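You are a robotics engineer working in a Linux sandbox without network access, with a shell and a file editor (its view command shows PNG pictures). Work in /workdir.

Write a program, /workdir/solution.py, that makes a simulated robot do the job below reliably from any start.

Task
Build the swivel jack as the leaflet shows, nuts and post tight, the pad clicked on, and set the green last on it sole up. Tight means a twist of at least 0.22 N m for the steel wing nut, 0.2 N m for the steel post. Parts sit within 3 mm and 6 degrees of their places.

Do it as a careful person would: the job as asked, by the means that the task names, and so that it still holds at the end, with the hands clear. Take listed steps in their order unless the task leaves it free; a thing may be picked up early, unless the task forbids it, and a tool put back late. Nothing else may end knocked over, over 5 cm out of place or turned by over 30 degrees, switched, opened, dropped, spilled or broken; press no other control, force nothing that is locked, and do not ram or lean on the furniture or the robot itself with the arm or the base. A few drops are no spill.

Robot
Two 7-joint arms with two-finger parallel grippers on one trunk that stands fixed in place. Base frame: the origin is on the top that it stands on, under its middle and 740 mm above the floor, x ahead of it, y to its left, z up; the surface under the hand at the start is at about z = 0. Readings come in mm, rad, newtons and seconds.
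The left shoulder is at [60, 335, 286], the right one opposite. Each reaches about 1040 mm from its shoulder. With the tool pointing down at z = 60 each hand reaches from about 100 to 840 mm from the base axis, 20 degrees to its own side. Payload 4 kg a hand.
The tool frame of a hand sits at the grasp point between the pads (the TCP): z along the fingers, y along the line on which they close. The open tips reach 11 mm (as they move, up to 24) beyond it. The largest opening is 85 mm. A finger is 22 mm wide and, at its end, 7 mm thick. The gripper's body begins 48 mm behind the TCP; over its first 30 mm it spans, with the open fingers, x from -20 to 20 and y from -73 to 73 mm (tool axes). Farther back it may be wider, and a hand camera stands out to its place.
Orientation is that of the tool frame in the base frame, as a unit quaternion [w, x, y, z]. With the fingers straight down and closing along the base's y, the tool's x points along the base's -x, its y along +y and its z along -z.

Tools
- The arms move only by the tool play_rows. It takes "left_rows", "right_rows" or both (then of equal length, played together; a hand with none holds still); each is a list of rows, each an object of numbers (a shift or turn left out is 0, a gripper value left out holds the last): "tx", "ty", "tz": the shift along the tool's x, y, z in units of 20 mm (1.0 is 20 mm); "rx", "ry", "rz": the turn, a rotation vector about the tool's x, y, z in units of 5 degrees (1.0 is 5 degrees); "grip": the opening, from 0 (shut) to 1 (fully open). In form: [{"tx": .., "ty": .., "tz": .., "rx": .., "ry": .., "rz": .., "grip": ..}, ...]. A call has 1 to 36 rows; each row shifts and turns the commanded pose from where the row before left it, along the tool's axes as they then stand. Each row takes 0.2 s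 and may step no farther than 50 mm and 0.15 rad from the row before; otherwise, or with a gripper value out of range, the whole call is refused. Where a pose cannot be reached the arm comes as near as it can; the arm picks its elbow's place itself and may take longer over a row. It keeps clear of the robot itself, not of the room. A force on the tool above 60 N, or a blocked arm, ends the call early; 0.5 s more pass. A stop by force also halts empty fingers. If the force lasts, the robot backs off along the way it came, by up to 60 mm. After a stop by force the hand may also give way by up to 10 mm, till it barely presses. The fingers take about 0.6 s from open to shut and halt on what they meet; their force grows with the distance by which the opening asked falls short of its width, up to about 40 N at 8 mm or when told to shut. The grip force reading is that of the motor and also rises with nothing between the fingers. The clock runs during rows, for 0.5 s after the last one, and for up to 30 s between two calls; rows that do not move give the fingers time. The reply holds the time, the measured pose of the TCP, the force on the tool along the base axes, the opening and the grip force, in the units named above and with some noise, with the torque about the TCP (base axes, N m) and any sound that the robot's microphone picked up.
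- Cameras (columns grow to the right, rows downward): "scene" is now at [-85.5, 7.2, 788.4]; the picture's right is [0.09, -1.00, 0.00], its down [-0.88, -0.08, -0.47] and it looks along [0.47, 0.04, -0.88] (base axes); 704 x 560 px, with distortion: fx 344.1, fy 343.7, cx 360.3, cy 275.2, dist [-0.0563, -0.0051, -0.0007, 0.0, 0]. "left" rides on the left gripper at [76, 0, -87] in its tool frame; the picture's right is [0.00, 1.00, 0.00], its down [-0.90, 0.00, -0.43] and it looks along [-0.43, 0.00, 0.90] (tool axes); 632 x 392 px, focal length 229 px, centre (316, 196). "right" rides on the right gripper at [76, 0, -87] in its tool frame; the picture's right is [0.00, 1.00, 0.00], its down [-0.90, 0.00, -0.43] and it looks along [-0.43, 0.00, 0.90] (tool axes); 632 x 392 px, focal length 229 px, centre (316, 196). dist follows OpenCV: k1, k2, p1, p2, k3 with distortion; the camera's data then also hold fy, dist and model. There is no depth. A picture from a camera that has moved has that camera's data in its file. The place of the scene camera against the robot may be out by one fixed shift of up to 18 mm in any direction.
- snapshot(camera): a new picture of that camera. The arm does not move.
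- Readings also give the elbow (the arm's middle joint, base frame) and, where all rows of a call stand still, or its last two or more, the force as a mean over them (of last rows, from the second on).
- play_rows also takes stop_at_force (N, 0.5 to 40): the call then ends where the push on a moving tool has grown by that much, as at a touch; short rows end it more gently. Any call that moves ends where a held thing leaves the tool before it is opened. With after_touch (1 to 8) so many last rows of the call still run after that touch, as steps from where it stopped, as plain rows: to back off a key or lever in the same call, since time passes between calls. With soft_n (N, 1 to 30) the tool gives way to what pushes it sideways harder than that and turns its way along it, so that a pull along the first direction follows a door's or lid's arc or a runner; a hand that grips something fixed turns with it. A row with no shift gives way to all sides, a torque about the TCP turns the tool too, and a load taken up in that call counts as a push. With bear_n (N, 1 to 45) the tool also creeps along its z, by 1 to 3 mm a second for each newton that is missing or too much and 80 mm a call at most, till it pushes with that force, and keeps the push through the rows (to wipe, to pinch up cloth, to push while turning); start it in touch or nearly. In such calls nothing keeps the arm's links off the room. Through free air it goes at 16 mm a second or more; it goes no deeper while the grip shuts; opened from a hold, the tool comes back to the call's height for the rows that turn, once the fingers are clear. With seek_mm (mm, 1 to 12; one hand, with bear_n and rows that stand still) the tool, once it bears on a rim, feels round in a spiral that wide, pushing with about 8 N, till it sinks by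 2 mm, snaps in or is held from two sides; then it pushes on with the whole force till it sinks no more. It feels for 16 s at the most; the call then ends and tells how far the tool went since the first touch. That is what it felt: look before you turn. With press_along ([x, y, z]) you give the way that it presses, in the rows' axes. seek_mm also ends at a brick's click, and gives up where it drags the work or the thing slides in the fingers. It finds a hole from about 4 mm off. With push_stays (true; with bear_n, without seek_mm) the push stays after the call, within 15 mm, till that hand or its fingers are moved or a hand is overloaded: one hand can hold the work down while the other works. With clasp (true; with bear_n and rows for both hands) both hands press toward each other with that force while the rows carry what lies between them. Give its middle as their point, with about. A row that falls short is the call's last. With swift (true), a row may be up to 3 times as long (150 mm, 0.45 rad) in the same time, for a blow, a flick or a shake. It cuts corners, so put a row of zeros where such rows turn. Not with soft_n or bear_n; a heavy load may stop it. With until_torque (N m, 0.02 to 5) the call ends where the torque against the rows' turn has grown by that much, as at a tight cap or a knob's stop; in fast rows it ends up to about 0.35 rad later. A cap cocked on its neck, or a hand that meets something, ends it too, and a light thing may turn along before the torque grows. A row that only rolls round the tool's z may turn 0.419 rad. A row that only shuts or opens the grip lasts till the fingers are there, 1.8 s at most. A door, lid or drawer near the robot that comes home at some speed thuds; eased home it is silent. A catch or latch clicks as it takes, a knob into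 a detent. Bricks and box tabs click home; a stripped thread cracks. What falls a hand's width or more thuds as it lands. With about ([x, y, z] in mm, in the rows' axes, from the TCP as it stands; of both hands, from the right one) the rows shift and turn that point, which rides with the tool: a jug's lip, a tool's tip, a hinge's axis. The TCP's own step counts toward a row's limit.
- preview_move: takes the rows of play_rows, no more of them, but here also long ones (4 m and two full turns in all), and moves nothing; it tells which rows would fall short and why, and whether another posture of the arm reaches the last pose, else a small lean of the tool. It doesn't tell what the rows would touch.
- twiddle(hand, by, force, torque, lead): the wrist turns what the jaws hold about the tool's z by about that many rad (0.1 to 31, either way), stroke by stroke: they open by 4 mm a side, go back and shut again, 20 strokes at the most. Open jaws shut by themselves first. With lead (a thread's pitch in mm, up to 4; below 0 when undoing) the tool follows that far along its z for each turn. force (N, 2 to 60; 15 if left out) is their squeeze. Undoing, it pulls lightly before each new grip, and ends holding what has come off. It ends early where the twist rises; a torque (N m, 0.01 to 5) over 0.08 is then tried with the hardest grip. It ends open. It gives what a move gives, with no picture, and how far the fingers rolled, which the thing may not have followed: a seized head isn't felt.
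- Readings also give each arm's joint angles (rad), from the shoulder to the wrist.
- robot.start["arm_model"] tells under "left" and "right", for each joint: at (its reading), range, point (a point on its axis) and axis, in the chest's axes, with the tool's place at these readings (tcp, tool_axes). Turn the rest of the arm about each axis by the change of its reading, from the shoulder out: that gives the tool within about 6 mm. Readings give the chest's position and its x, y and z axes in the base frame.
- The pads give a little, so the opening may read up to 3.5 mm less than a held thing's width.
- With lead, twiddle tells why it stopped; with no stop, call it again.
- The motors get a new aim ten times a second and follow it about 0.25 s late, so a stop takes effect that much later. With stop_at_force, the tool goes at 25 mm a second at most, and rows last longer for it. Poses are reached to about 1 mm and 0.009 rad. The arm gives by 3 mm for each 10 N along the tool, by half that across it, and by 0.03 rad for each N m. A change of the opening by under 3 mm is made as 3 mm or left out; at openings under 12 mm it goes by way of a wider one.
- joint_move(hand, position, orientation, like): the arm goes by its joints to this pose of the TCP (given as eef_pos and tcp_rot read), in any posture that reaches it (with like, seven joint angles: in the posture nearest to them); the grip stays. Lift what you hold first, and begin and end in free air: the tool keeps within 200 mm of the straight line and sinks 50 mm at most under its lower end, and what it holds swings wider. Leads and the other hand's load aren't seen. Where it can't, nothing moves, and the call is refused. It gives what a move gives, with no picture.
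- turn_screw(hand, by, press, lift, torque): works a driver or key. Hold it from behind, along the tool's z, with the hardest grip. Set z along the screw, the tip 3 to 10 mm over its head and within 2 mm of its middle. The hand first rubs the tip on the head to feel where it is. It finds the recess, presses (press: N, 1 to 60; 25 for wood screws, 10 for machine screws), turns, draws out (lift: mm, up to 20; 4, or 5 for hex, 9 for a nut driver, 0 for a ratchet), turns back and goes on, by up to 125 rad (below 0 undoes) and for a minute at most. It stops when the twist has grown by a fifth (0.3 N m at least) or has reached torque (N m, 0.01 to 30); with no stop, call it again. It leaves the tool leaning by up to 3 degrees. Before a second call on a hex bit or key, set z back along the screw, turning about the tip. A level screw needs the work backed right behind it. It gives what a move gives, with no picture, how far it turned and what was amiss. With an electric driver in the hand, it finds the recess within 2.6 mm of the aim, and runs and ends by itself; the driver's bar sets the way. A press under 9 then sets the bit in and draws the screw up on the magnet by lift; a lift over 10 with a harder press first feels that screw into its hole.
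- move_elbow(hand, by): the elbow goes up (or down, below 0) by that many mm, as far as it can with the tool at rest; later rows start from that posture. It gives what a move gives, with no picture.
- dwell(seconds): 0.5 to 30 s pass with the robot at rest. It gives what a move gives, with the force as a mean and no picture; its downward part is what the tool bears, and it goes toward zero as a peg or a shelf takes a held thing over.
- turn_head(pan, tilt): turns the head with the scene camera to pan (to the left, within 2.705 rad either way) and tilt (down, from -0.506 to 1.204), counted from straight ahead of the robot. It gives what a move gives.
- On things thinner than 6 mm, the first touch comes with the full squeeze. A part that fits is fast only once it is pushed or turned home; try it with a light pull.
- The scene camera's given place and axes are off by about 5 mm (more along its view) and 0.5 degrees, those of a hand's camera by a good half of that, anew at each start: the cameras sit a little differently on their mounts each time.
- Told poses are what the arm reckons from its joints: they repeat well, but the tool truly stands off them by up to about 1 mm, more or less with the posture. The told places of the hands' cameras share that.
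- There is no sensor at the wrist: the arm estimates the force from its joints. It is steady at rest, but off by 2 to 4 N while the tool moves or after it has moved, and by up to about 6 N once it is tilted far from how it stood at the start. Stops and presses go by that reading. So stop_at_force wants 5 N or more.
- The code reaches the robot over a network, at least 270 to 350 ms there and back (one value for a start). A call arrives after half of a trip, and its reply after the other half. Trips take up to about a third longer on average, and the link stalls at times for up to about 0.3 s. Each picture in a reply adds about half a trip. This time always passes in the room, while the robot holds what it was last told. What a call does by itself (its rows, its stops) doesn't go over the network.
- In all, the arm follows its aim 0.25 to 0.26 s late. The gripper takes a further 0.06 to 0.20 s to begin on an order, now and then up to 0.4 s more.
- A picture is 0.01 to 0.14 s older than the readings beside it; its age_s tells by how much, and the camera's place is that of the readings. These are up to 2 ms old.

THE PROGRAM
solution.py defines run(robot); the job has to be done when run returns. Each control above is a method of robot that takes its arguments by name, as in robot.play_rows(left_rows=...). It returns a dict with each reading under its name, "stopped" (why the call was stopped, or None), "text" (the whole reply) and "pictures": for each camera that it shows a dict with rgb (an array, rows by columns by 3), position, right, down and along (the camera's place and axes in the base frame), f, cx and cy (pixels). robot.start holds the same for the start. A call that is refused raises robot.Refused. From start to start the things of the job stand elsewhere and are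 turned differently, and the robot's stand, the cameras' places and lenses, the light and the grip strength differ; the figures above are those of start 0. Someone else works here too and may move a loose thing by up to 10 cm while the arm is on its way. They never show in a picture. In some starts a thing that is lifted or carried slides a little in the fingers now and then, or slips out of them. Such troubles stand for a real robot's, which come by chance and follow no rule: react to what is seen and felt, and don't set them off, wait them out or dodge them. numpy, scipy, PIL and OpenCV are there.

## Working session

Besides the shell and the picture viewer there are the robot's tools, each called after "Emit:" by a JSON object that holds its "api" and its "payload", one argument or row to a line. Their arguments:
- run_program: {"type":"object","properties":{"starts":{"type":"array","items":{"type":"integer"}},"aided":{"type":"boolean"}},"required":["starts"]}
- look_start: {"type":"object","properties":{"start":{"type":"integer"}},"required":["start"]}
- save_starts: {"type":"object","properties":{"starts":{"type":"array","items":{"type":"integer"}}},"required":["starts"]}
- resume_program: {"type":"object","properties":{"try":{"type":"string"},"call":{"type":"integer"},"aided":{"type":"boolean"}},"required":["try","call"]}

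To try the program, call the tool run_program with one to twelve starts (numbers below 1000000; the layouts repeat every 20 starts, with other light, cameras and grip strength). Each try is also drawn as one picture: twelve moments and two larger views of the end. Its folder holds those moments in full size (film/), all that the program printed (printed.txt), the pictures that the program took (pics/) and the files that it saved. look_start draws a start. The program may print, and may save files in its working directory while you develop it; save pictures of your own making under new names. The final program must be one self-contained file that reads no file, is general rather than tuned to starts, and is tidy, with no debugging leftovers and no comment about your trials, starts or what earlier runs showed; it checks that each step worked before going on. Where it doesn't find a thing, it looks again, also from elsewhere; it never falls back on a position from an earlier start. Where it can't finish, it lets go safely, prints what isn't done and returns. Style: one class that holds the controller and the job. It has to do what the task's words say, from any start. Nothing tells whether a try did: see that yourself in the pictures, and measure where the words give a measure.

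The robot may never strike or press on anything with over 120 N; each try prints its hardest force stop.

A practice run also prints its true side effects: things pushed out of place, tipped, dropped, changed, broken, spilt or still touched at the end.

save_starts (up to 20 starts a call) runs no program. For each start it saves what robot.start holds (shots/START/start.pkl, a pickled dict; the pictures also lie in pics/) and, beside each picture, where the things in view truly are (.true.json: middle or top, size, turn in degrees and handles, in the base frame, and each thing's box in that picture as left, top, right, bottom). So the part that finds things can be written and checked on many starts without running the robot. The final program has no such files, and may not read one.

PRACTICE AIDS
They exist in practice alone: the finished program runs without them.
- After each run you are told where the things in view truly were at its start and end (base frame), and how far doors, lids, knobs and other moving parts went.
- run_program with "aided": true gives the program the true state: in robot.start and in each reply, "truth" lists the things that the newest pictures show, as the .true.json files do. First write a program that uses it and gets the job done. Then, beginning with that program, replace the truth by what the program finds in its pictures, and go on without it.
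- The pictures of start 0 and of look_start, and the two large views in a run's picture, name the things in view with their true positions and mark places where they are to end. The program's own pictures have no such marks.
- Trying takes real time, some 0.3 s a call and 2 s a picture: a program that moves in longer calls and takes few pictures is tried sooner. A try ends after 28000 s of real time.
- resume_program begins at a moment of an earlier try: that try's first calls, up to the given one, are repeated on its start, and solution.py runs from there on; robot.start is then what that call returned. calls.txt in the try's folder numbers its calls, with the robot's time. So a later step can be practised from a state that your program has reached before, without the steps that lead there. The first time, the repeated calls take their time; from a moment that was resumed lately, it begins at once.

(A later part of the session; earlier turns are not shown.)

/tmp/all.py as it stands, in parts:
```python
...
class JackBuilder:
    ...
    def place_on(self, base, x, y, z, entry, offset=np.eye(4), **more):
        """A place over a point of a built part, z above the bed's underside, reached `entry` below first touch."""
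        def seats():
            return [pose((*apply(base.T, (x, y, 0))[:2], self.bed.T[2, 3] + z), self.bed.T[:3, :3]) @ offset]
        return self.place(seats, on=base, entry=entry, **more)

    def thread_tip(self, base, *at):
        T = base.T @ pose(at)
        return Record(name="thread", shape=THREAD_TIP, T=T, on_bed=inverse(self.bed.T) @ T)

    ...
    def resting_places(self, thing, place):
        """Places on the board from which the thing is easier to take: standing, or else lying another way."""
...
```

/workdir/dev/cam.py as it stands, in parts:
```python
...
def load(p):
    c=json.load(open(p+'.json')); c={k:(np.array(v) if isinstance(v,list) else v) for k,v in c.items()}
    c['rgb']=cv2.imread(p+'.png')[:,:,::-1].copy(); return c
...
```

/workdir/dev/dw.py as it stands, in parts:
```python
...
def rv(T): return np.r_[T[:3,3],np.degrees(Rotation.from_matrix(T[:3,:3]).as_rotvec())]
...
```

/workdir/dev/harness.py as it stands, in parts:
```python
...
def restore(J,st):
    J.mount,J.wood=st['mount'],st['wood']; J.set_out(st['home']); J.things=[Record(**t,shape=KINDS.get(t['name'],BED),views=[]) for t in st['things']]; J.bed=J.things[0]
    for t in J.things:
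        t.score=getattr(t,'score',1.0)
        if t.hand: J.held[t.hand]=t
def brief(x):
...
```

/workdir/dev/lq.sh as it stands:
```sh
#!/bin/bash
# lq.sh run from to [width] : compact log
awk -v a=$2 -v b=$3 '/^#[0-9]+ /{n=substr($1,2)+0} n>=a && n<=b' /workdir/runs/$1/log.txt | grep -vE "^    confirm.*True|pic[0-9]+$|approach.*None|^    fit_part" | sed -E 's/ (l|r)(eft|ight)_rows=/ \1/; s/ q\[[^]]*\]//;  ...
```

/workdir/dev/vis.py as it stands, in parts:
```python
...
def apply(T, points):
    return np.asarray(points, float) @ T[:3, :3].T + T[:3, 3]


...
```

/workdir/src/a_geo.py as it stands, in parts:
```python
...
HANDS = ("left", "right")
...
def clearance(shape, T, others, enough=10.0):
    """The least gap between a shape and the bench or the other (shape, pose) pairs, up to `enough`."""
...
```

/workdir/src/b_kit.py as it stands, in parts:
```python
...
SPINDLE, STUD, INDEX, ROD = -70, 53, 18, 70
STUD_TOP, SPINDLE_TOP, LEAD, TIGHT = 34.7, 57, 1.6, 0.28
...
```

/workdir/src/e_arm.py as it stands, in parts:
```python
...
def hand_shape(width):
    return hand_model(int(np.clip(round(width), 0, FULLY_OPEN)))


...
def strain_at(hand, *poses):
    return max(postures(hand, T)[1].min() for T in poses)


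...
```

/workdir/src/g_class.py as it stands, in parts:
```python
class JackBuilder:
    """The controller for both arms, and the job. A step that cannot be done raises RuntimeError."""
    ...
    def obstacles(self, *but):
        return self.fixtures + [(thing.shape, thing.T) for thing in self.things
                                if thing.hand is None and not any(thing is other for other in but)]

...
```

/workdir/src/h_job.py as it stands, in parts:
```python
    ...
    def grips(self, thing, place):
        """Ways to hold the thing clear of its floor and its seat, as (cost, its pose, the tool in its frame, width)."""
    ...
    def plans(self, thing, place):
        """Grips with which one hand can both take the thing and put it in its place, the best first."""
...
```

```bash
cd /workdir; python3 - <<'E'
import pickle
for run,calls in (('014_start5',(69,75,77,85,90,116,139,200,300)),('014_start1',(100,150,200,250)),('014_start6',(100,200,300))):
    R=pickle.load(open(f'runs/{run}/replies.pkl','rb'))
    for c in calls:
        while not(isinstance(R[c],dict) and 'left_elbow' in R[c]): c+=1
        r=R[c]; print(run,c,'L',r['left_eef_pos'],r['left_elbow'],[round(x,1) for x in r['left_joint angles']],'R',r['right_eef_pos'],r['right_elbow'])
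R=pickle.load(open(f'runs/014_start5/replies.pkl','rb')); print(R[91]['text']); print(R[118]['text'])
E
dev/lq.sh 014_start5 175 560 150 | grep -v preview_move | grep -v shun | head -50; grep -h "the arm would meet\|would meet" runs/014*/log.txt | sed -E 's/.*\(row [0-9]+: ([^;]*);.*/\1/' | sort | uniq -c
```

```text
014_start5 69 L [280.3, 537.1, 104.0] [402.0, 290.0, 528.1] [-3.1, -0.9, -1.9, 1.9, -0.6, 1.3, 1.2] R [398.6, -559.7, 290.7] [192.0, -337.0, 684.8]
014_start5 75 L [279.6, 536.0, 79.5] [421.1, 286.1, 498.9] [-3.1, -1.0, -1.9, 1.9, -0.7, 1.3, 1.2] R [398.6, -559.8, 290.6] [192.0, -338.1, 684.9]
014_start5 77 L [204.3, 232.8, 101.1] [169.1, 14.1, 541.0] [-1.9, -0.9, -1.7, 2.3, -0.8, 1.3, 0.8] R [398.6, -559.8, 290.7] [192.0, -338.1, 684.9]
014_start5 85 L [201.8, 232.4, 111.6] [191.0, 231.9, 674.1] [-2.6, -0.4, -2.8, 2.3, -0.3, 0.9, 0.0] R [398.6, -559.8, 290.6] [192.0, -338.1, 684.9]
014_start5 90 L [400.6, 560.0, 290.9] [251.0, 290.2, 659.0] [-3.0, -0.5, -2.0, 1.6, -0.4, 1.4, 0.5] R [398.6, -559.8, 290.7] [192.0, -338.1, 684.9]
014_start5 116 L [229.3, 536.2, 104.5] [408.1, 288.9, 519.0] [-3.1, -1.0, -1.8, 2.0, -0.6, 1.2, 1.4] R [398.6, -559.8, 290.7] [192.0, -338.1, 684.9]
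014_start5 139 L [400.6, 560.0, 290.3] [251.9, 291.1, 657.9] [-3.0, -0.5, -2.0, 1.6, -0.4, 1.4, 0.5] R [398.6, -559.8, 290.7] [192.0, -338.1, 684.9]
014_start5 223 L [172.6, 196.7, 167.0] [54.8, 253.1, 699.8] [-1.7, -0.2, -2.4, 2.3, -0.1, 1.0, 0.1] R [398.6, -559.8, 290.7] [192.0, -338.1, 684.9]
014_start5 310 L [172.2, 195.7, 169.3] [46.1, 249.0, 699.0] [-1.6, -0.2, -2.2, 2.3, -0.1, 1.0, 0.2] R [398.5, -559.9, 290.7] [192.0, -338.1, 684.9]
014_start1 100 L [305.7, 284.5, 99.9] [219.2, 465.0, 652.1] [-0.7, 0.5, -1.1, 2.4, 0.8, 0.7, 0.5] R [402.1, -558.4, 289.1] [201.9, -331.0, 682.0]
014_start1 150 L [400.4, 559.5, 288.8] [122.0, 444.0, 686.1] [-1.0, 0.3, -0.6, 1.6, 0.2, 1.3, -0.2] R [197.8, 284.0, 82.2] [118.0, 11.0, 524.9]
014_start1 201 L [400.4, 559.5, 288.8] [122.0, 443.1, 685.9] [-1.0, 0.3, -0.6, 1.6, 0.2, 1.3, -0.2] R [197.8, 283.5, 74.0] [250.9, -10.0, 481.0]
014_start1 251 L [400.4, 559.5, 288.8] [122.1, 443.1, 686.0] [-1.0, 0.3, -0.6, 1.6, 0.2, 1.3, -0.2] R [304.1, 282.8, 119.0] [250.1, -18.9, 496.1]
014_start6 100 L [275.2, 484.7, 103.2] [175.1, 371.0, 688.9] [-0.3, 0.3, 0.4, 2.4, -0.2, 0.5, 0.9] R [398.5, -560.1, 290.7] [168.0, -364.9, 691.0]
014_start6 272 L [185.7, 249.2, 169.2] [76.9, 315.8, 706.1] [1.0, 0.0, 0.4, 2.4, 0.0, 1.0, 0.1] R [398.6, -560.5, 289.0] [170.0, -364.9, 690.1]
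014_start6 301 L [400.0, 560.2, 289.5] [217.0, 317.0, 675.9] [0.1, 0.4, 1.0, 1.6, -0.3, 1.3, 0.4] R [187.3, 29.9, 170.5] [86.9, -189.1, 681.0]
right hand would fall short: row 19, 20 (row 19: the arm would meet the other arm; short by 18.0 mm and 0.0 rad; another posture of the arm reaches the last pose)
left hand would fall short: row 6, 7 (row 6: joint 4 at its end (1 is at the shoulder); short by 19.0 mm and 0.035 rad; another posture of the arm reaches the last pose)
#194 t248 l11 p[172.9,195.6,168.2] F[-0.5,1.2,0.1] Mz0.05 w84.7 
 spot -> None <washer [153.6 212.5 -0. 1.6] s0.40>
#197 t252 l12 p[400.3,561.1,289.4] F[-1.9,-1.0,0.6] Mz0.09 w84.7 
#223 t269 l11 p[172.6,196.7,167.0] F[-0.1,1.0,0.3] Mz-0.01 w84.7 
 spot -> None <washer [153.4 212.4 -0. 1.8] s0.40>
#226 t274 l12 p[399.9,560.8,289.1] F[-0.2,0.1,-0.8] Mz-0.02 w84.7 
#252 t292 l12 p[172.3,196.6,168.4] F[0.1,0.5,-0.1] Mz0.05 w84.7 
 spot -> None <washer [153.5 212.4 -0. 1.5] s0.41>
#255 t297 l12 p[400.2,561.1,289.6] F[-0.6,-0.2,-1.4] Mz0.09 w84.7 
#281 t314 l11 p[172.8,195.3,168.8] F[-0.8,2.1,-1.0] Mz-0.02 w84.7 
 spot -> None <washer [153.3 212.5 0. 1.4] s0.39>
#284 t318 l11 p[400.4,560.4,288.9] F[-1.8,1.7,0.9] Mz0.06 w84.7 
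#310 t336 l12 p[172.2,195.7,169.3] F[1.7,1.5,0.7] Mz0.1 w84.7 
 spot -> None <washer [153.5 212.4 -0. 1.6] s0.40>
#313 t340 l12 p[399.6,560.2,289.7] F[-1.9,-0.5,-1.1] Mz0.05 w84.7 
#339 t357 l12 p[172.7,196.8,168.5] F[-0.6,1.1,-0.9] Mz0.1 w84.7 
 spot -> None <washer [153.2 212.4 -0. 0.7] s0.41>
#342 t362 l12 p[399.8,561.2,289.0] F[-1.1,-1.8,-0.1] Mz0.04 w84.7 
FAILED the washer could not be picked up
#368 t385 l15 p[209.2,-52.6,100.0] F[-1.2,-0.3,-0.5] Mz0.05 w84.7 
#371 t389 move_elbow hand=left by=71.38734986517176 p[209.6,-52.1,100.1] F[-1.1,0.7,-0.2] Mz0.06 w84.7 
#373 t390 l1 p[207.1,-51.8,99.7] F[-0.6,-0.6,0.9] Mz0.08 w84.7 
 approach <wing nut [198.5 -67.1 20.2 11.4 107. 97.4] s0.35> . -> <plan left c6.3 at[207.6 -52.1 34.8] lean90 slant0 open56> 
#376 t396 l14 sf=9 p[206.5,-53.0,34.7] F[0.0,0.4,1.2] Mz0.17 w56.0 
#377 t398 l1 p[206.7,-53.0,35.0] F[0.6,1.1,2.3] Mz0.17 w36.8 
#378 t400 l3 p[206.8,-52.4,74.8] F[0.3,0.3,-3.0] Mz0.13 w36.8 
 take -> True 
#383 t406 l16 p[402.0,558.6,287.0] F[-1.7,-0.1,-0.8] Mz0.09 w36.8 
REFUSED joint_move it found no way there; nothing moved
 untwist left -> False 
#386 t415 l26 p[410.6,-161.7,71.6] F[-0.6,-0.2,-0.7] Mz0.16 w36.8 
#387 t417 l3 p[411.7,-160.6,43.0] F[-2.4,1.2,-1.4] Mz0.3 w36.8 
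#388 t420 l7 sf=6 p[411.9,-160.9,36.8] F[-0.9,0.3,0.1] Mz0.05 w36.8 
 lower h=0.8 of 4 off(tool) [0.8 -0.4]
 set_down left . [411.5 -161. 36. 112. -64.7 72.7] -> True 
#389 t421 l1 p[411.9,-160.9,37.0] F[-0.9,0.4,0.5] Mz0.05 w46.1 
#390 t422 l3 p[412.0,-160.6,79.1] F[-1.3,-0.6,-1.9] Mz0.18 w46.1 
#392 t438 l26 p[400.6,560.1,287.9] F[-0.1,-1.0,-1.2] Mz0.1 w46.1 
#393 t439 move_elbow hand=left by=71.5877204720743 p[400.8,559.6,287.4] F[1.3,-0.1,-1.5] Mz0.1 w46.1 left hand out of reach,approached as far as the a
#395 t443 r10 p[416.8,-171.5,111.9] F[0.0,0.4,-1.6] Mz-0.01 w85.3 
 spot -> None <spacer [293.8 -223.1 12. -1.7] s0.61>
#398 t451 r21 p[415.3,-164.9,111.6] F[0.0,-1.1,-0.4] Mz-0.18 w85.3 
#402 t455 r1 p[415.3,-165.0,111.6] F[0.1,-1.0,-0.4] Mz-0.17 w85.3 
#406 t458 r1 p[413.8,-164.2,111.5] F[-0.2,-0.3,-0.2] Mz-0.1 w85.3 
#410 t470 r21 p[361.8,-120.7,155.2] F[0.3,-0.4,-1.5] Mz-0.15 w85.3 
 spot -> None <wing nut [414.6 -164.5 12. 11.2] s0.55>
#413 t478 r1 p[362.7,-120.3,155.0] F[-0.1,0.2,-1.2] Mz-0.03 w85.3 
 spot -> None <wing nut [414.7 -164.8 12. 10.7] s0.56>
#416 t485 r1 p[362.7,-121.6,154.8] F[0.0,0.1,-0.6] Mz-0.17 w85.3 
 spot -> None <wing nut [414.6 -164.5 12. 10.6] s0.57>
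    250 the arm would meet the other arm
     50 the arm would meet the robot's body
```

```bash
cd /workdir; ls runs/014_start5/*.pkl runs/014_start6/*.pkl | tr '\n' ' '; cat > dev/t40.py <<'E'
exec(open('/workdir/dev/dw.py').read())
def load(run,n):
    R=pickle.load(open(f'runs/{run}/replies.pkl','rb')); J=JackBuilder(Record(start=R[0])); restore(J,pickle.load(open(f'runs/{run}/state_{n}.pkl','rb'))); return J
for run,n in (('014_start5',34),('014_start6',34)):
    J=load(run,n); stud=J.thread_tip(J.bed,SPINDLE,STUD,STUD_TOP); place=J.place_on(stud,0,0,24,11,slant=1,sweep=180,fine=True,fix=J.screw_on)
    for t in J.things:
        if t.name=='wing nut':
            print(run,rv(t.T),apply(t.T,t.shape.middle),t.score)
            for target in J.resting_places(t,place):
                g=list(J.grips(t,target)); print(' target',target.slant,len(target.seats()),'grips',len(g),'plan',brief(next(J.plans(t,target),None)))
                for cost,T,grip,w in g:
                    at=T@grip; print('    ',rv(at),[round(strain_at(h,at),1) for h in HANDS],[(round(clearance(hand_shape(w+6),at,[o],5),1)) for o in [*J.obstacles(t),(t.shape,T)]])
E
python3 dev/t40.py
```

```text
runs/014_start5/replies.pkl runs/014_start5/state_136.pkl runs/014_start5/state_34.pkl runs/014_start5/state_51.pkl runs/014_start5/state_530.pkl runs/014_start5/state_547.pkl runs/014_start5/state_565.pkl runs/014_start5/state_584.pkl runs/014_start5/state_615.pkl runs/014_start5/state_67.pkl runs/014_start5/state_698.pkl runs/014_start5/state_723.pkl runs/014_start5/state_738.pkl runs/014_start5/state_753.pkl runs/014_start5/state_768.pkl runs/014_start5/state_784.pkl runs/014_start5/state_812.pkl runs/014_start5/state_821.pkl runs/014_start6/replies.pkl runs/014_start6/state_117.pkl runs/014_start6/state_336.pkl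 runs/014_start6/state_34.pkl runs/014_start6/state_351.pkl runs/014_start6/state_368.pkl runs/014_start6/state_401.pkl runs/014_start6/state_469.pkl runs/014_start6/state_494.pkl runs/014_start6/state_509.pkl runs/014_start6/state_51.pkl runs/014_start6/state_524.pkl runs/014_start6/state_539.pkl runs/014_start6/state_644.pkl runs/014_start6/state_66.pkl runs/014_start6/state_91.pkl 014_start5 [200.1 -67.6  20.2  30.6 109.6 109.6] [205.4 -58.7  20.2] 0.4595815145244246
 target 69 30 grips 2 plan <plan right c7.7 at[209.2 -52.6  34.8] lean90 slant0 open56>
     [ 209.2  -52.6   34.8 -156.8  -88.3   -0. ] [np.float64(0.0), np.float64(0.0)] [5, np.float64(1.0), 5, 5, 5, 5, 5, 5, 5, 5, 5, 5, 5, 5, 5, 5, 5, 5, 5, 5, 5, 5, 5, np.float64(3.0)]
     [209.2 -52.6  34.8 -88.3 156.8   0. ] [np.float64(0.0), np.float64(0.1)] [5, np.float64(1.0), 5, 5, 5, 5, 5, 5, 5, 5, 5, 5, 5, 5, 5, 5, 5, 5, 5, 5, 5, 5, 5, np.float64(3.0)]
 target 60 30 grips 2 plan <plan right c6.1 at[209.2 -52.6  34.8] lean90 slant0 open56>
     [ 209.2  -52.6   34.8 -156.8  -88.3   -0. ] [np.float64(0.0), np.float64(0.0)] [5, np.float64(1.0), 5, 5, 5, 5, 5, 5, 5, 5, 5, 5, 5, 5, 5, 5, 5, 5, 5, 5, 5, 5, 5, np.float64(3.0)]
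     [209.2 -52.6  34.8 -88.3 156.8   0. ] [np.float64(0.0), np.float64(0.1)] [5, np.float64(1.0), 5, 5, 5, 5, 5, 5, 5, 5, 5, 5, 5, 5, 5, 5, 5, 5, 5, 5, 5, 5, 5, np.float64(3.0)]
 target 51 40 grips 2 plan <plan left c1.9 at[209.2 -52.6  34.8] lean90 slant0 open56>
     [ 209.2  -52.6   34.8 -156.8  -88.3   -0. ] [np.float64(0.0), np.float64(0.0)] [5, np.float64(1.0), 5, 5, 5, 5, 5, 5, 5, 5, 5, 5, 5, 5, 5, 5, 5, 5, 5, 5, 5, 5, 5, np.float64(3.0)]
     [209.2 -52.6  34.8 -88.3 156.8   0. ] [np.float64(0.0), np.float64(0.1)] [5, np.float64(1.0), 5, 5, 5, 5, 5, 5, 5, 5, 5, 5, 5, 5, 5, 5, 5, 5, 5, 5, 5, 5, 5, np.float64(3.0)]
014_start5 [131.6  12.7   8.2   1.4 126.6 126.6] [131.8  23.1   8.2] 0.3913513517036766
 target 69 21 grips 2 plan None
     [ 132.    30.2   22.8 -128.7 -125.8   -0. ] [np.float64(0.1), np.float64(0.0)] [np.float64(-16.6), np.float64(0.8), np.float64(0.8), np.float64(0.8), np.float64(0.8), np.float64(0.8), np.float64(0.8), np.float64(0.8), np.float64(0.8), np.float64(0.8), np.float64(0.8), np.float64(0.8), np.float64(0.8), np.float64(0.8), np.float64(0.8), np.float64(0.8), np.float64(0.8), np.float64(0.8), np.float64(0.8), np.float64(0.8), np.float64(0.8), np.float64(0.8), np.float64(0.8), np.float64(0.8)]
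     [ 132.    30.2   22.8 -125.8  128.7    0. ] [np.float64(0.0), np.float64(0.1)] [np.float64(-16.6), np.float64(0.8), np.float64(0.8), np.float64(0.8), np.float64(0.8), np.float64(0.8), np.float64(0.8), np.float64(0.8), np.float64(0.8), np.float64(0.8), np.float64(0.8), np.float64(0.8), np.float64(0.8), np.float64(0.8), np.float64(0.8), np.float64(0.8), np.float64(0.8), np.float64(0.8), np.float64(0.8), np.float64(0.8), np.float64(0.8), np.float64(0.8), np.float64(0.8), np.float64(0.8)]
 target 60 21 grips 2 plan None
     [ 132.    30.2   22.8 -128.7 -125.8   -0. ] [np.float64(0.1), np.float64(0.0)] [np.float64(-16.6), np.float64(0.8), np.float64(0.8), np.float64(0.8), np.float64(0.8), np.float64(0.8), np.float64(0.8), np.float64(0.8), np.float64(0.8), np.float64(0.8), np.float64(0.8), np.float64(0.8), np.float64(0.8), np.float64(0.8), np.float64(0.8), np.float64(0.8), np.float64(0.8), np.float64(0.8), np.float64(0.8), np.float64(0.8), np.float64(0.8), np.float64(0.8), np.float64(0.8), np.float64(0.8)]
     [ 132.    30.2   22.8 -125.8  128.7    0. ] [np.float64(0.0), np.float64(0.1)] [np.float64(-16.6), np.float64(0.8), np.float64(0.8), np.float64(0.8), np.float64(0.8), np.float64(0.8), np.float64(0.8), np.float64(0.8), np.float64(0.8), np.float64(0.8), np.float64(0.8), np.float64(0.8), np.float64(0.8), np.float64(0.8), np.float64(0.8), np.float64(0.8), np.float64(0.8), np.float64(0.8), np.float64(0.8), np.float64(0.8), np.float64(0.8), np.float64(0.8), np.float64(0.8), np.float64(0.8)]
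 target 51 27 grips 2 plan None
     [ 132.    30.2   22.8 -128.7 -125.8   -0. ] [np.float64(0.1), np.float64(0.0)] [np.float64(-16.6), np.float64(0.8), np.float64(0.8), np.float64(0.8), np.float64(0.8), np.float64(0.8), np.float64(0.8), np.float64(0.8), np.float64(0.8), np.float64(0.8), np.float64(0.8), np.float64(0.8), np.float64(0.8), np.float64(0.8), np.float64(0.8), np.float64(0.8), np.float64(0.8), np.float64(0.8), np.float64(0.8), np.float64(0.8), np.float64(0.8), np.float64(0.8), np.float64(0.8), np.float64(0.8)]
     [ 132.    30.2   22.8 -125.8  128.7    0. ] [np.float64(0.0), np.float64(0.1)] [np.float64(-16.6), np.float64(0.8), np.float64(0.8), np.float64(0.8), np.float64(0.8), np.float64(0.8), np.float64(0.8), np.float64(0.8), np.float64(0.8), np.float64(0.8), np.float64(0.8), np.float64(0.8), np.float64(0.8), np.float64(0.8), np.float64(0.8), np.float64(0.8), np.float64(0.8), np.float64(0.8), np.float64(0.8), np.float64(0.8), np.float64(0.8), np.float64(0.8), np.float64(0.8), np.float64(0.8)]
014_start6 [207.3  27.8   8.3  85.1 -34.5 -34.5] [200.1  20.3   8.3] 0.3697583196265961
 target 69 21 grips 0 plan None
 target 60 21 grips 0 plan None
 target 51 25 grips 0 plan None
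014_start6 [ 346.2 -268.6   20.2   81.6  -44.9  -44.9] [ 337.5 -274.2   20.2] 0.34555985362553565
 target 69 25 grips 2 plan <plan left c7.8 at[ 331.4 -278.    34.8] lean90 slant0 open56>
     [ 331.4 -278.    34.8   50.1 -172.9    0. ] [np.float64(0.8), np.float64(0.2)] [5, np.float64(0.6), 5, 5, 5, np.float64(0.8), 5, 5, 5, 5, 5, 5, 5, 5, 5, 5, 5, 5, 5, 5, 5, 5, 5, 5, np.float64(3.0)]
     [ 331.4 -278.    34.8  172.9   50.1   -0. ] [np.float64(0.8), np.float64(0.2)] [5, np.float64(0.6), 5, 5, 5, np.float64(0.8), 5, 5, 5, 5, 5, 5, 5, 5, 5, 5, 5, 5, 5, 5, 5, 5, 5, 5, np.float64(3.0)]
 target 60 25 grips 2 plan <plan left c6.6 at[ 331.4 -278.    34.8] lean90 slant0 open56>
     [ 331.4 -278.    34.8   50.1 -172.9    0. ] [np.float64(0.8), np.float64(0.2)] [5, np.float64(0.6), 5, 5, 5, np.float64(0.8), 5, 5, 5, 5, 5, 5, 5, 5, 5, 5, 5, 5, 5, 5, 5, 5, 5, 5, np.float64(3.0)]
     [ 331.4 -278.    34.8  172.9   50.1   -0. ] [np.float64(0.8), np.float64(0.2)] [5, np.float64(0.6), 5, 5, 5, np.float64(0.8), 5, 5, 5, 5, 5, 5, 5, 5, 5, 5, 5, 5, 5, 5, 5, 5, 5, 5, np.float64(3.0)]
 target 51 33 grips 2 plan <plan right c2.4 at[ 331.4 -278.    34.8] lean90 slant0 open56>
     [ 331.4 -278.    34.8   50.1 -172.9    0. ] [np.float64(0.8), np.float64(0.2)] [5, np.float64(0.6), 5, 5, 5, np.float64(0.8), 5, 5, 5, 5, 5, 5, 5, 5, 5, 5, 5, 5, 5, 5, 5, 5, 5, 5, np.float64(3.0)]
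     [ 331.4 -278.    34.8  172.9   50.1   -0. ] [np.float64(0.8), np.float64(0.2)] [5, np.float64(0.6), 5, 5, 5, np.float64(0.8), 5, 5, 5, 5, 5, 5, 5, 5, 5, 5, 5, 5, 5, 5, 5, 5, 5, 5, np.float64(3.0)]
```

```bash
cd /workdir; dev/lq.sh 014_start6 118 300 165 | grep -v preview_move | grep -v shun | grep -vE "^#[0-9]+ t[0-9]+ [lr]1[01] p" | head -100 | tail -78
```

```text
#119 t207 l22 p[331.6,-278.5,100.6] F[-0.7,0.3,-0.5] Mz0.04 w84.8 
 approach <wing nut [345.6 -267.2 20.2 71.5 -57.1 -30.7] s0.29> . -> <plan left c6.8 at[330.7 -276.4 34.8] lean90 slant0 open56> 
#122 t212 l15 sf=9 p[330.7,-276.7,35.1] F[0.2,0.4,0.0] Mz0.15 w56.0 
#123 t214 l1 p[330.7,-276.9,36.0] F[0.3,0.7,2.5] Mz0.14 w36.8 
#124 t215 l3 p[331.0,-277.1,76.0] F[1.0,0.6,-2.6] Mz-0.12 w36.8 
 take -> True 
#126 t221 l17 p[336.8,-268.2,73.1] F[0.2,3.6,3.1] Mz-0.2 w36.8 
#127 t222 l3 p[336.8,-267.9,44.1] F[-0.2,2.7,4.2] Mz0.05 w36.8 
#128 t224 l6 sf=6 p[337.7,-267.8,38.2] F[-0.5,3.5,4.6] Mz-0.03 w14.1 r6 the held thing left the tool
 lower h=0.6 of 4 off(tool) [0.6 -0.3]
 set_down left . [337.5 -267.8 37.6 86.6 -86.6 56.2] -> False 
#129 t225 l3 p[337.9,-267.5,53.3] F[-0.6,3.4,2.3] Mz-0.05 w0.0 
#130 t229 move_elbow hand=left by=132.68673161342906 p[337.4,-267.8,53.7] F[0.7,4.0,2.8] Mz-0.18 w0.0 
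#132 t237 l29 p[396.7,560.5,289.0] F[-1.0,-0.7,-0.3] Mz-0.03 w0.0 
#134 t240 r9 p[286.0,-234.9,155.0] F[1.0,0.2,-1.6] Mz0.1 w85.1 
#137 t245 r13 p[326.6,-288.5,170.1] F[0.1,1.2,-0.7] Mz0.08 w85.1 
 spot -> None <wing nut [337.8 -208.8 24.5 16.7 151.6 85.4] s0.31>
#140 t252 r6 p[341.5,-191.1,101.0] F[0.3,-0.5,0.0] Mz-0.04 w85.1 
#143 t255 r2 p[341.7,-189.7,101.5] F[0.8,0.1,-0.3] Mz0.11 w85.1 
#146 t257 r2 p[341.8,-191.3,100.7] F[-0.1,0.1,-1.2] Mz-0.03 w85.1 
 approach <wing nut [337.4 -208. 24.4 14.9 150.2 85.2] s0.42> . -> <plan right c1.6 at[341.3 -190.5 35.9] lean114 slant7 open56> 
#149 t262 r14 sf=9 p[341.3,-190.2,35.4] F[0.6,0.8,0.7] Mz0.13 w56.0 
#150 t264 r1 p[341.3,-190.0,35.7] F[0.6,1.1,1.0] Mz0.13 w38.1 
#151 t265 r3 p[341.3,-190.6,75.7] F[1.0,0.8,-3.3] Mz-0.01 w38.1 
 take -> True 
#153 t270 r16 p[377.4,322.0,73.9] F[-0.2,2.5,0.9] Mz-0.04 w38.1 
#154 t271 r3 p[376.8,321.8,45.6] F[0.1,0.8,1.4] Mz0.13 w38.1 
#155 t273 r7 sf=6 p[376.6,322.1,39.3] F[0.7,1.2,1.5] Mz0.08 w38.1 
 lower h=0.3 of 4 off(tool) [0.1 -0.3]
 set_down right . [376.9 322.1 39. -114. -114. -24.2] -> True 
#156 t275 r1 p[376.6,322.2,39.2] F[0.7,1.3,1.5] Mz0.08 w46.7 
#157 t276 r3 p[377.0,322.2,82.0] F[0.8,1.3,0.4] Mz0.05 w46.7 
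#159 t284 r22 p[398.2,-560.9,288.4] F[0.7,1.2,-0.7] Mz0.08 w46.7 
#161 t287 l8 p[375.6,330.2,100.0] F[-0.1,1.9,-2.1] Mz-0.01 w85.1 
 approach <wing nut [380.9 314.3 20.2 -19. -116.9 -116.7] s0.29> . -> <plan left c6.9 at[380.7 331.8 34.8] lean90 slant0 open56> 
#164 t292 l15 sf=9 p[380.3,332.7,34.7] F[-0.5,0.3,2.6] Mz0.02 w56.3 
#165 t294 l1 p[380.5,332.2,35.1] F[-0.6,0.2,2.0] Mz0.13 w36.8 
#166 t296 l3 p[380.2,332.2,74.8] F[-0.5,1.0,-0.1] Mz-0.14 w36.8 
 take -> True 
#168 t304 l32 p[376.0,328.4,75.0] F[0.3,4.0,2.5] Mz-0.14 w36.8 
#169 t305 l3 p[377.0,328.2,44.9] F[0.2,2.0,4.1] Mz-0.18 w36.8 
#170 t307 l6 sf=6 p[376.9,328.2,39.4] F[0.2,2.3,4.4] Mz0.1 w36.8 
 lower h=1.3 of 4 off(tool) [1.2 0. ]
 set_down left . [376.9 328.2 38.1 86.6 -86.6 56.2] -> True 
#171 t309 l1 p[376.9,328.3,39.5] F[0.2,2.3,4.6] Mz0.1 w46.1 
#172 t310 l3 p[376.7,328.3,81.6] F[1.1,2.1,2.6] Mz-0.31 w46.4 
#173 t313 move_elbow hand=left by=196.0909971417028 p[376.2,328.6,80.8] F[0.8,1.4,4.0] Mz-0.17 w46.1 
 confirm <wing nut [376.9 318.3 12. -0.1] s0.29> . -> False by [0. 0. 0.]
#178 t320 l7 p[365.2,328.5,170.8] F[0.3,0.5,-0.3] Mz-0.17 w85.1 
 spot -> None <wing nut [377.8 322.6 12. 17.9] s0.31>
#181 t323 l5 p[377.8,322.6,112.6] F[-0.5,1.1,-0.7] Mz0.08 w85.1 
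#185 t328 l12 p[376.2,322.4,112.5] F[0.0,0.8,0.2] Mz0.01 w85.1 
#188 t332 l12 p[378.3,322.5,112.5] F[-0.3,0.9,0.3] Mz-0.05 w85.1 
 pinpoint moved [-0.3 -0.2 -0. ] share(tool) [1.2 0.3 -0. ] sup0.29
 approach <wing nut [377.7 322.5 12. 18.4] s0.22> . -> <plan left c2.0 at[377.2 323.5 47.8] lean0 slant0 open56> 
#189 t336 l14 sf=9 p[377.6,323.5,47.9] F[-0.7,0.5,0.3] Mz0.14 w56.0 
#190 t337 l1 p[377.7,323.5,48.1] F[-0.7,0.6,0.4] Mz0.13 w38.1 
#191 t339 l3 p[377.1,323.9,87.9] F[0.2,0.2,-1.4] Mz-0.09 w38.1 
 take -> True 
#193 t343 l18 p[254.8,188.5,153.2] F[1.1,1.2,-0.5] Mz0.1 w17.3 r17 the held thing left the tool
 spot -> None <wing nut [208.9 27.5 8.2 85.2 -34.3 -34.3] s0.31> <wing nut [172.5 272.2 8.2 91.5 -21.4 -50. ] s0.28>
 spot -> None <wing nut [171.1 273.1 8.2 91.4 -22.4 -50.9] s0.28>
#275 t394 l1 p[183.4,250.0,169.3] F[0.3,0.3,0.9] Mz-0.02 w85.1 
 spot -> None <wing nut [170.7 273.6 8.2 91.5 -21.2 -49.8] s0.26>
#278 t401 l1 p[183.4,250.0,169.3] F[0.4,0.3,0.9] Mz-0.02 w85.1 
 spot -> None <wing nut [170.7 273.6 8.2 91.5 -21.8 -50.4] s0.29>
#281 t410 l1 p[183.5,250.0,169.3] F[0.3,0.3,0.9] Mz-0.03 w85.1 
 spot -> None <wing nut [170.5 273.4 8.2 91.5 -21.1 -49.7] s0.26>
#284 t420 l1 p[183.4,250.0,169.3] F[0.4,0.3,0.9] Mz-0.01 w85.1 
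 spot -> None <wing nut [170.8 273.4 8.2 91.4 -22.4 -50.9] s0.27>
#287 t430 l1 p[183.5,250.0,169.3] F[0.4,0.3,0.9] Mz-0.03 w85.1 
 spot -> None <wing nut [163.9 277.4 8.2 91.4 -0.8 -30.5] s0.22>
FAILED the wing nut could not be picked up
#290 t441 l12 p[400.0,560.7,289.5] F[-0.2,0.2,0.5] Mz-0.05 w85.1 
#295 t450 r13 p[309.6,-197.2,166.3] F[0.5,0.8,-1.0] Mz0.03 w85.1 
 spot -> None <wing nut [207.1 26.8 8.2 85.1 -34.7 -34.7] s0.43>
 spot -> None <wing nut [206.6 27.5 8.2 85.2 -34.3 -34.3] s0.56>
```

```bash
cd /workdir; for s in 0 1 5 6; do awk '/bear_n=5 /{c=9} c>0{print; c--}' runs/014_start$s/log.txt | grep "^#" | sed -E 's/^(#[0-9]+) t[0-9]+ c[0-9]+ +([lr])[a-z]*_rows=([0-9]+)( bear_n=5)? p\[[^,]*, [^,]*, ([^]]*)\] F\[[^,]*, [^,]*, ([^]]*)\].* w([0-9.]+).*/\1 \2\3 z\5 F\6 w\7|/' | cut -c1-40 | tr '\n' ' '; echo; done; dev/lq.sh 014_start0 160 246 110 | head -64
```

```text
#160 r18 z80.8 F5.3 w38.0| #161 r1 z80.8 F1.3 w38.0| #162 r1 z80.9 F-2.8 w38.0| #163 r1 z80.9 F-6.9 w38.0| #164 r1 z80.9 F-10.8 w38.0| #165 r1 z80.9 F-4.9 w38.0| #167 r10 z80.4 F0.7 w46.8| #293 l18 z80.1 F3.0 w38.0| #294 l1 z80.1 F0.4 w38.0| #295 l1 z80.1 F-5.8 w38.0| #296 l1 z80.1 F-12.1 w38.0| #297 l1 z80.1 F-3.6 w38.0| #299 l10 z79.6 F-0.2 w46.8| #301 l1 z79.6 F1.0 w38.0| #445 l18 z101.5 F3.5 w25.6| #446 l1 z101.5 F-2.8 w25.6| #447 l1 z101.5 F-9.9 w25.6| #448 l1 z101.5 F-0.1 w25.6| #450 l10 z101.6 F0.9 w33.6| #452 l1 z101.7 F0.8 w25.6| #453 t881 c0  left_rows=8 until_torque=0 #454 l10 z99.9 F-0.7 w33.6| 
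#151 r18 z80.7 F2.7 w37.8| #152 r1 z80.7 F1.2 w37.8| #153 r1 z80.7 F-3.5 w37.8| #154 r1 z80.7 F-8.9 w37.8| #155 r1 z80.7 F-6.4 w37.8| #157 r10 z80.6 F0.8 w45.6| #159 r1 z80.2 F1.0 w37.8| #254 r18 z81.4 F4.5 w37.8| #255 r1 z81.4 F1.6 w37.8| #256 r1 z81.4 F-1.3 w37.8| #257 r1 z81.4 F-4.1 w37.8| #258 r1 z81.5 F-6.9 w37.8| #259 r1 z81.5 F-9.7 w37.8| #260 r1 z81.5 F-5.6 w37.8| #517 r18 z101.6 F3.4 w26.1| #518 r1 z101.6 F1.0 w26.1| #519 r1 z101.6 F-1.9 w26.1| #520 r1 z101.6 F-4.8 w26.1| #521 r1 z101.6 F-7.5 w26.1| #522 r1 z101.6 F-4.8 w26.1| #524 r10 z99.9 F0.5 w34.3| #525 t1070 c0 move_elbow hand=right by=7 
#449 r18 z80.3 F5.6 w38.0| #450 r1 z80.3 F2.4 w38.0| #451 r1 z80.3 F0.0 w38.0| #452 r1 z80.3 F-5.2 w38.0| #453 r1 z80.3 F-9.7 w38.0| #454 r1 z80.3 F-6.8 w38.0| #456 r10 z79.1 F0.4 w46.7| #638 r18 z102.5 F4.2 w25.5| #639 r1 z102.5 F-0.2 w25.5| #640 r1 z102.5 F-1.9 w25.5| #641 r1 z102.5 F-4.7 w25.5| #642 r1 z102.6 F-7.6 w25.5| #643 r1 z102.6 F-4.9 w25.5| #645 r10 z101.4 F0.2 w33.9| #646 t975 c0 move_elbow hand=right by=94 
#426 l18 z101.3 F4.9 w25.6| #427 l1 z101.3 F-0.1 w25.6| #428 l1 z101.4 F-7.2 w25.6| #429 l1 z101.4 F-1.1 w25.6| #431 l10 z101.4 F-1.1 w33.6| #433 l1 z101.2 F0.0 w25.6| #434 t740 c0  left_rows=8 until_torque=0 #435 l10 z100.4 F0.1 w33.6| 
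#160 t284 r18 bear_n=5 p[198.7,132.8,80.8] F[-4.2,-1.7,5.3] Mz0.07 w38.0 
#161 t286 r1 p[198.7,132.8,80.8] F[-4.0,-0.2,1.3] Mz0.03 w38.0 
#162 t287 r1 p[198.7,132.8,80.9] F[-3.7,1.1,-2.8] Mz0.03 w38.0 
#163 t288 r1 p[198.7,132.8,80.9] F[-3.5,2.4,-6.9] Mz0.03 w38.0 
#164 t289 r1 p[198.7,132.8,80.9] F[-3.2,3.7,-10.8] Mz0.03 w38.0 
#165 t290 r1 p[198.7,132.8,80.9] F[-3.6,1.8,-4.9] Mz0.03 w38.0 
 holds_fast right -> True 
 TRUE engaged {'centre': [198.0,133.0,55.0],'yaw': 75.0,'tilt': 0,'foot_top_z': [45.0,66.0]}
#167 t295 r10 p[199.8,133.0,80.4] F[-0.2,0.4,0.7] Mz-0.05 w46.8 
#168 t298 move_elbow hand=right by=121.0930067193658 p[199.5,133.0,80.5] F[-1.2,0.0,1.0] Mz0.05 w46.8 
#170 t300 r1 p[199.7,132.7,80.5] F[-1.9,-0.6,0.2] Mz0.02 w38.0 
#171 t304 r8 ut=0.7 p[196.9,133.4,79.7] F[-5.2,-1.4,1.0] Mz0.02 w38.0 
#172 t308 r10 p[198.8,133.1,80.1] F[-1.8,1.2,-0.8] Mz0.02 w46.8 
#173 t311 move_elbow hand=right by=83.20017324596625 p[198.9,132.6,79.8] F[-1.3,-0.5,-0.2] Mz-0.02 w46.8 
#175 t313 r1 p[198.9,132.9,79.9] F[-1.1,-0.3,-0.3] Mz-0.02 w38.0 
#176 t316 r8 ut=0.7 p[197.8,133.1,79.4] F[-3.7,-1.5,0.5] Mz0.09 w38.0 
#177 t320 r10 p[198.3,133.1,79.0] F[-0.8,-0.1,0.4] Mz0.11 w46.8 
#179 t322 r1 p[197.9,133.0,79.2] F[-0.7,-0.3,1.1] Mz0.12 w38.0 
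#180 t325 r8 ut=0.7 p[198.3,132.8,78.6] F[-0.7,0.1,1.1] Mz0.05 w38.0 
#181 t329 r10 p[197.9,132.8,78.6] F[-0.8,0.1,0.7] Mz0.06 w46.8 
#182 t332 move_elbow hand=right by=70.12620344425875 p[198.1,132.9,78.7] F[0.5,0.5,0.5] Mz0.12 w46.8 
#184 t333 r1 p[198.1,132.9,78.8] F[0.6,0.7,0.8] Mz0.11 w38.0 
#185 t337 r8 ut=0.7 p[198.2,133.0,78.5] F[-1.0,-0.2,0.8] Mz0.01 w38.0 
#186 t340 r10 p[199.2,133.3,78.3] F[-1.4,-0.5,1.2] Mz0.01 w46.8 
#187 t343 move_elbow hand=right by=71.8508809226444 p[197.9,133.0,77.5] F[-1.2,0.6,0.0] Mz0.03 w46.8 
#189 t345 r1 p[198.1,133.0,77.5] F[-0.5,0.3,-0.3] Mz0.03 w38.0 
#190 t348 r8 ut=0.7 p[198.4,132.9,76.8] F[-0.5,0.4,1.6] Mz0.08 w38.0 
#191 t352 r10 p[198.8,132.7,76.9] F[-1.4,0.9,-0.1] Mz0.02 w46.8 
#192 t355 move_elbow hand=right by=77.65239427105627 p[198.3,132.8,77.1] F[0.1,-0.8,0.2] Mz-0.01 w46.8 
#194 t357 r1 p[198.4,133.0,77.2] F[0.1,0.1,0.8] Mz-0.03 w38.0 
#195 t360 r8 ut=0.7 p[198.0,133.0,76.6] F[-1.3,0.2,1.4] Mz-0.04 w38.0 
#196 t364 r10 p[198.9,133.2,75.7] F[-1.5,0.6,-0.2] Mz0.07 w46.8 
#197 t367 move_elbow hand=right by=83.69145810031009 p[198.8,133.3,75.9] F[-1.7,-1.1,0.3] Mz0.09 w46.8 
#199 t369 r1 p[198.6,133.0,75.8] F[-1.6,-0.4,0.5] Mz0.08 w38.0 
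#200 t372 r8 ut=0.7 p[198.1,133.1,75.4] F[-4.8,0.0,0.2] Mz0.02 w38.0 
#201 t376 r10 p[198.6,133.2,75.5] F[-1.4,0.2,1.7] Mz0.06 w46.8 
#202 t379 move_elbow hand=right by=84.46220808115123 p[198.4,132.9,75.3] F[-0.6,-0.7,0.6] Mz0.08 w46.8 
#204 t380 r1 p[198.4,133.1,75.3] F[-0.8,-0.3,0.9] Mz0.05 w38.0 
#205 t389 r36 ut=0.4 p[198.4,132.9,74.7] F[-1.1,-0.2,0.6] Mz-0.05 w38.0 
#206 t390 r2 p[198.4,132.9,74.7] F[0.1,0.2,1.1] Mz-0.02 w38.0 
#207 t392 r1 p[198.4,133.0,74.9] F[-1.0,0.1,0.8] Mz-0.07 w46.8 
 twist right -> 0.05 
#208 t396 r10 p[199.0,133.5,74.4] F[-0.2,-0.2,0.4] Mz-0.03 w46.8 
#209 t399 move_elbow hand=right by=76.91996919424474 p[197.3,133.3,74.7] F[-0.9,0.0,0.1] Mz-0.02 w46.8 
#211 t401 r1 p[197.5,133.2,74.5] F[-1.0,0.5,0.4] Mz-0.01 w38.0 
#212 t409 r36 ut=0.4 p[198.9,132.8,74.0] F[1.0,1.3,0.1] Mz0.06 w38.0 
#213 t410 r2 p[198.8,132.7,74.0] F[1.3,1.4,0.6] Mz0.08 w38.0 
#214 t411 r1 p[197.5,132.5,75.2] F[-0.8,0.4,0.3] Mz0.01 w46.8 
 twist right -> 0.07 
#215 t415 r10 p[199.3,132.9,74.2] F[-2.2,-0.4,-0.6] Mz0.07 w46.8 
#216 t418 move_elbow hand=right by=85.02479647379184 p[198.9,132.7,74.1] F[-1.6,0.2,0.8] Mz0.05 w46.8 
#218 t420 r1 p[198.9,132.7,74.2] F[-1.4,0.3,1.0] Mz0.06 w38.0 
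#219 t428 r36 ut=0.4 p[197.9,133.1,73.7] F[-3.7,2.5,1.7] Mz0.18 w38.0 
#220 t429 r2 p[197.9,133.2,73.7] F[-5.3,2.5,0.5] Mz0.1 w38.0 
#221 t431 r1 p[199.3,132.7,74.3] F[-1.0,-0.1,2.1] Mz0.09 w46.8 
 twist right -> 0.01 
#222 t434 r10 p[198.8,133.1,73.9] F[-1.2,0.3,1.3] Mz-0.02 w46.8 
#223 t437 move_elbow hand=right by=78.03359196157615 p[198.1,133.0,74.4] F[-1.0,0.2,1.6] Mz-0.01 w46.8 
#225 t439 r1 p[198.0,132.9,74.2] F[-1.0,0.0,1.6] Mz0.0 w38.0 
#226 t447 r36 ut=0.4 p[198.7,132.9,73.6] F[-0.5,-0.5,0.6] Mz0.2 w38.0 
#227 t448 r2 p[198.7,132.8,73.6] F[-1.1,-0.6,2.6] Mz0.46 w38.0 
#228 t450 r1 p[198.8,132.8,73.6] F[-0.8,0.2,1.3] Mz0.0 w46.8 
 twist right -> 0.46 
 tighten right . -> True 
```

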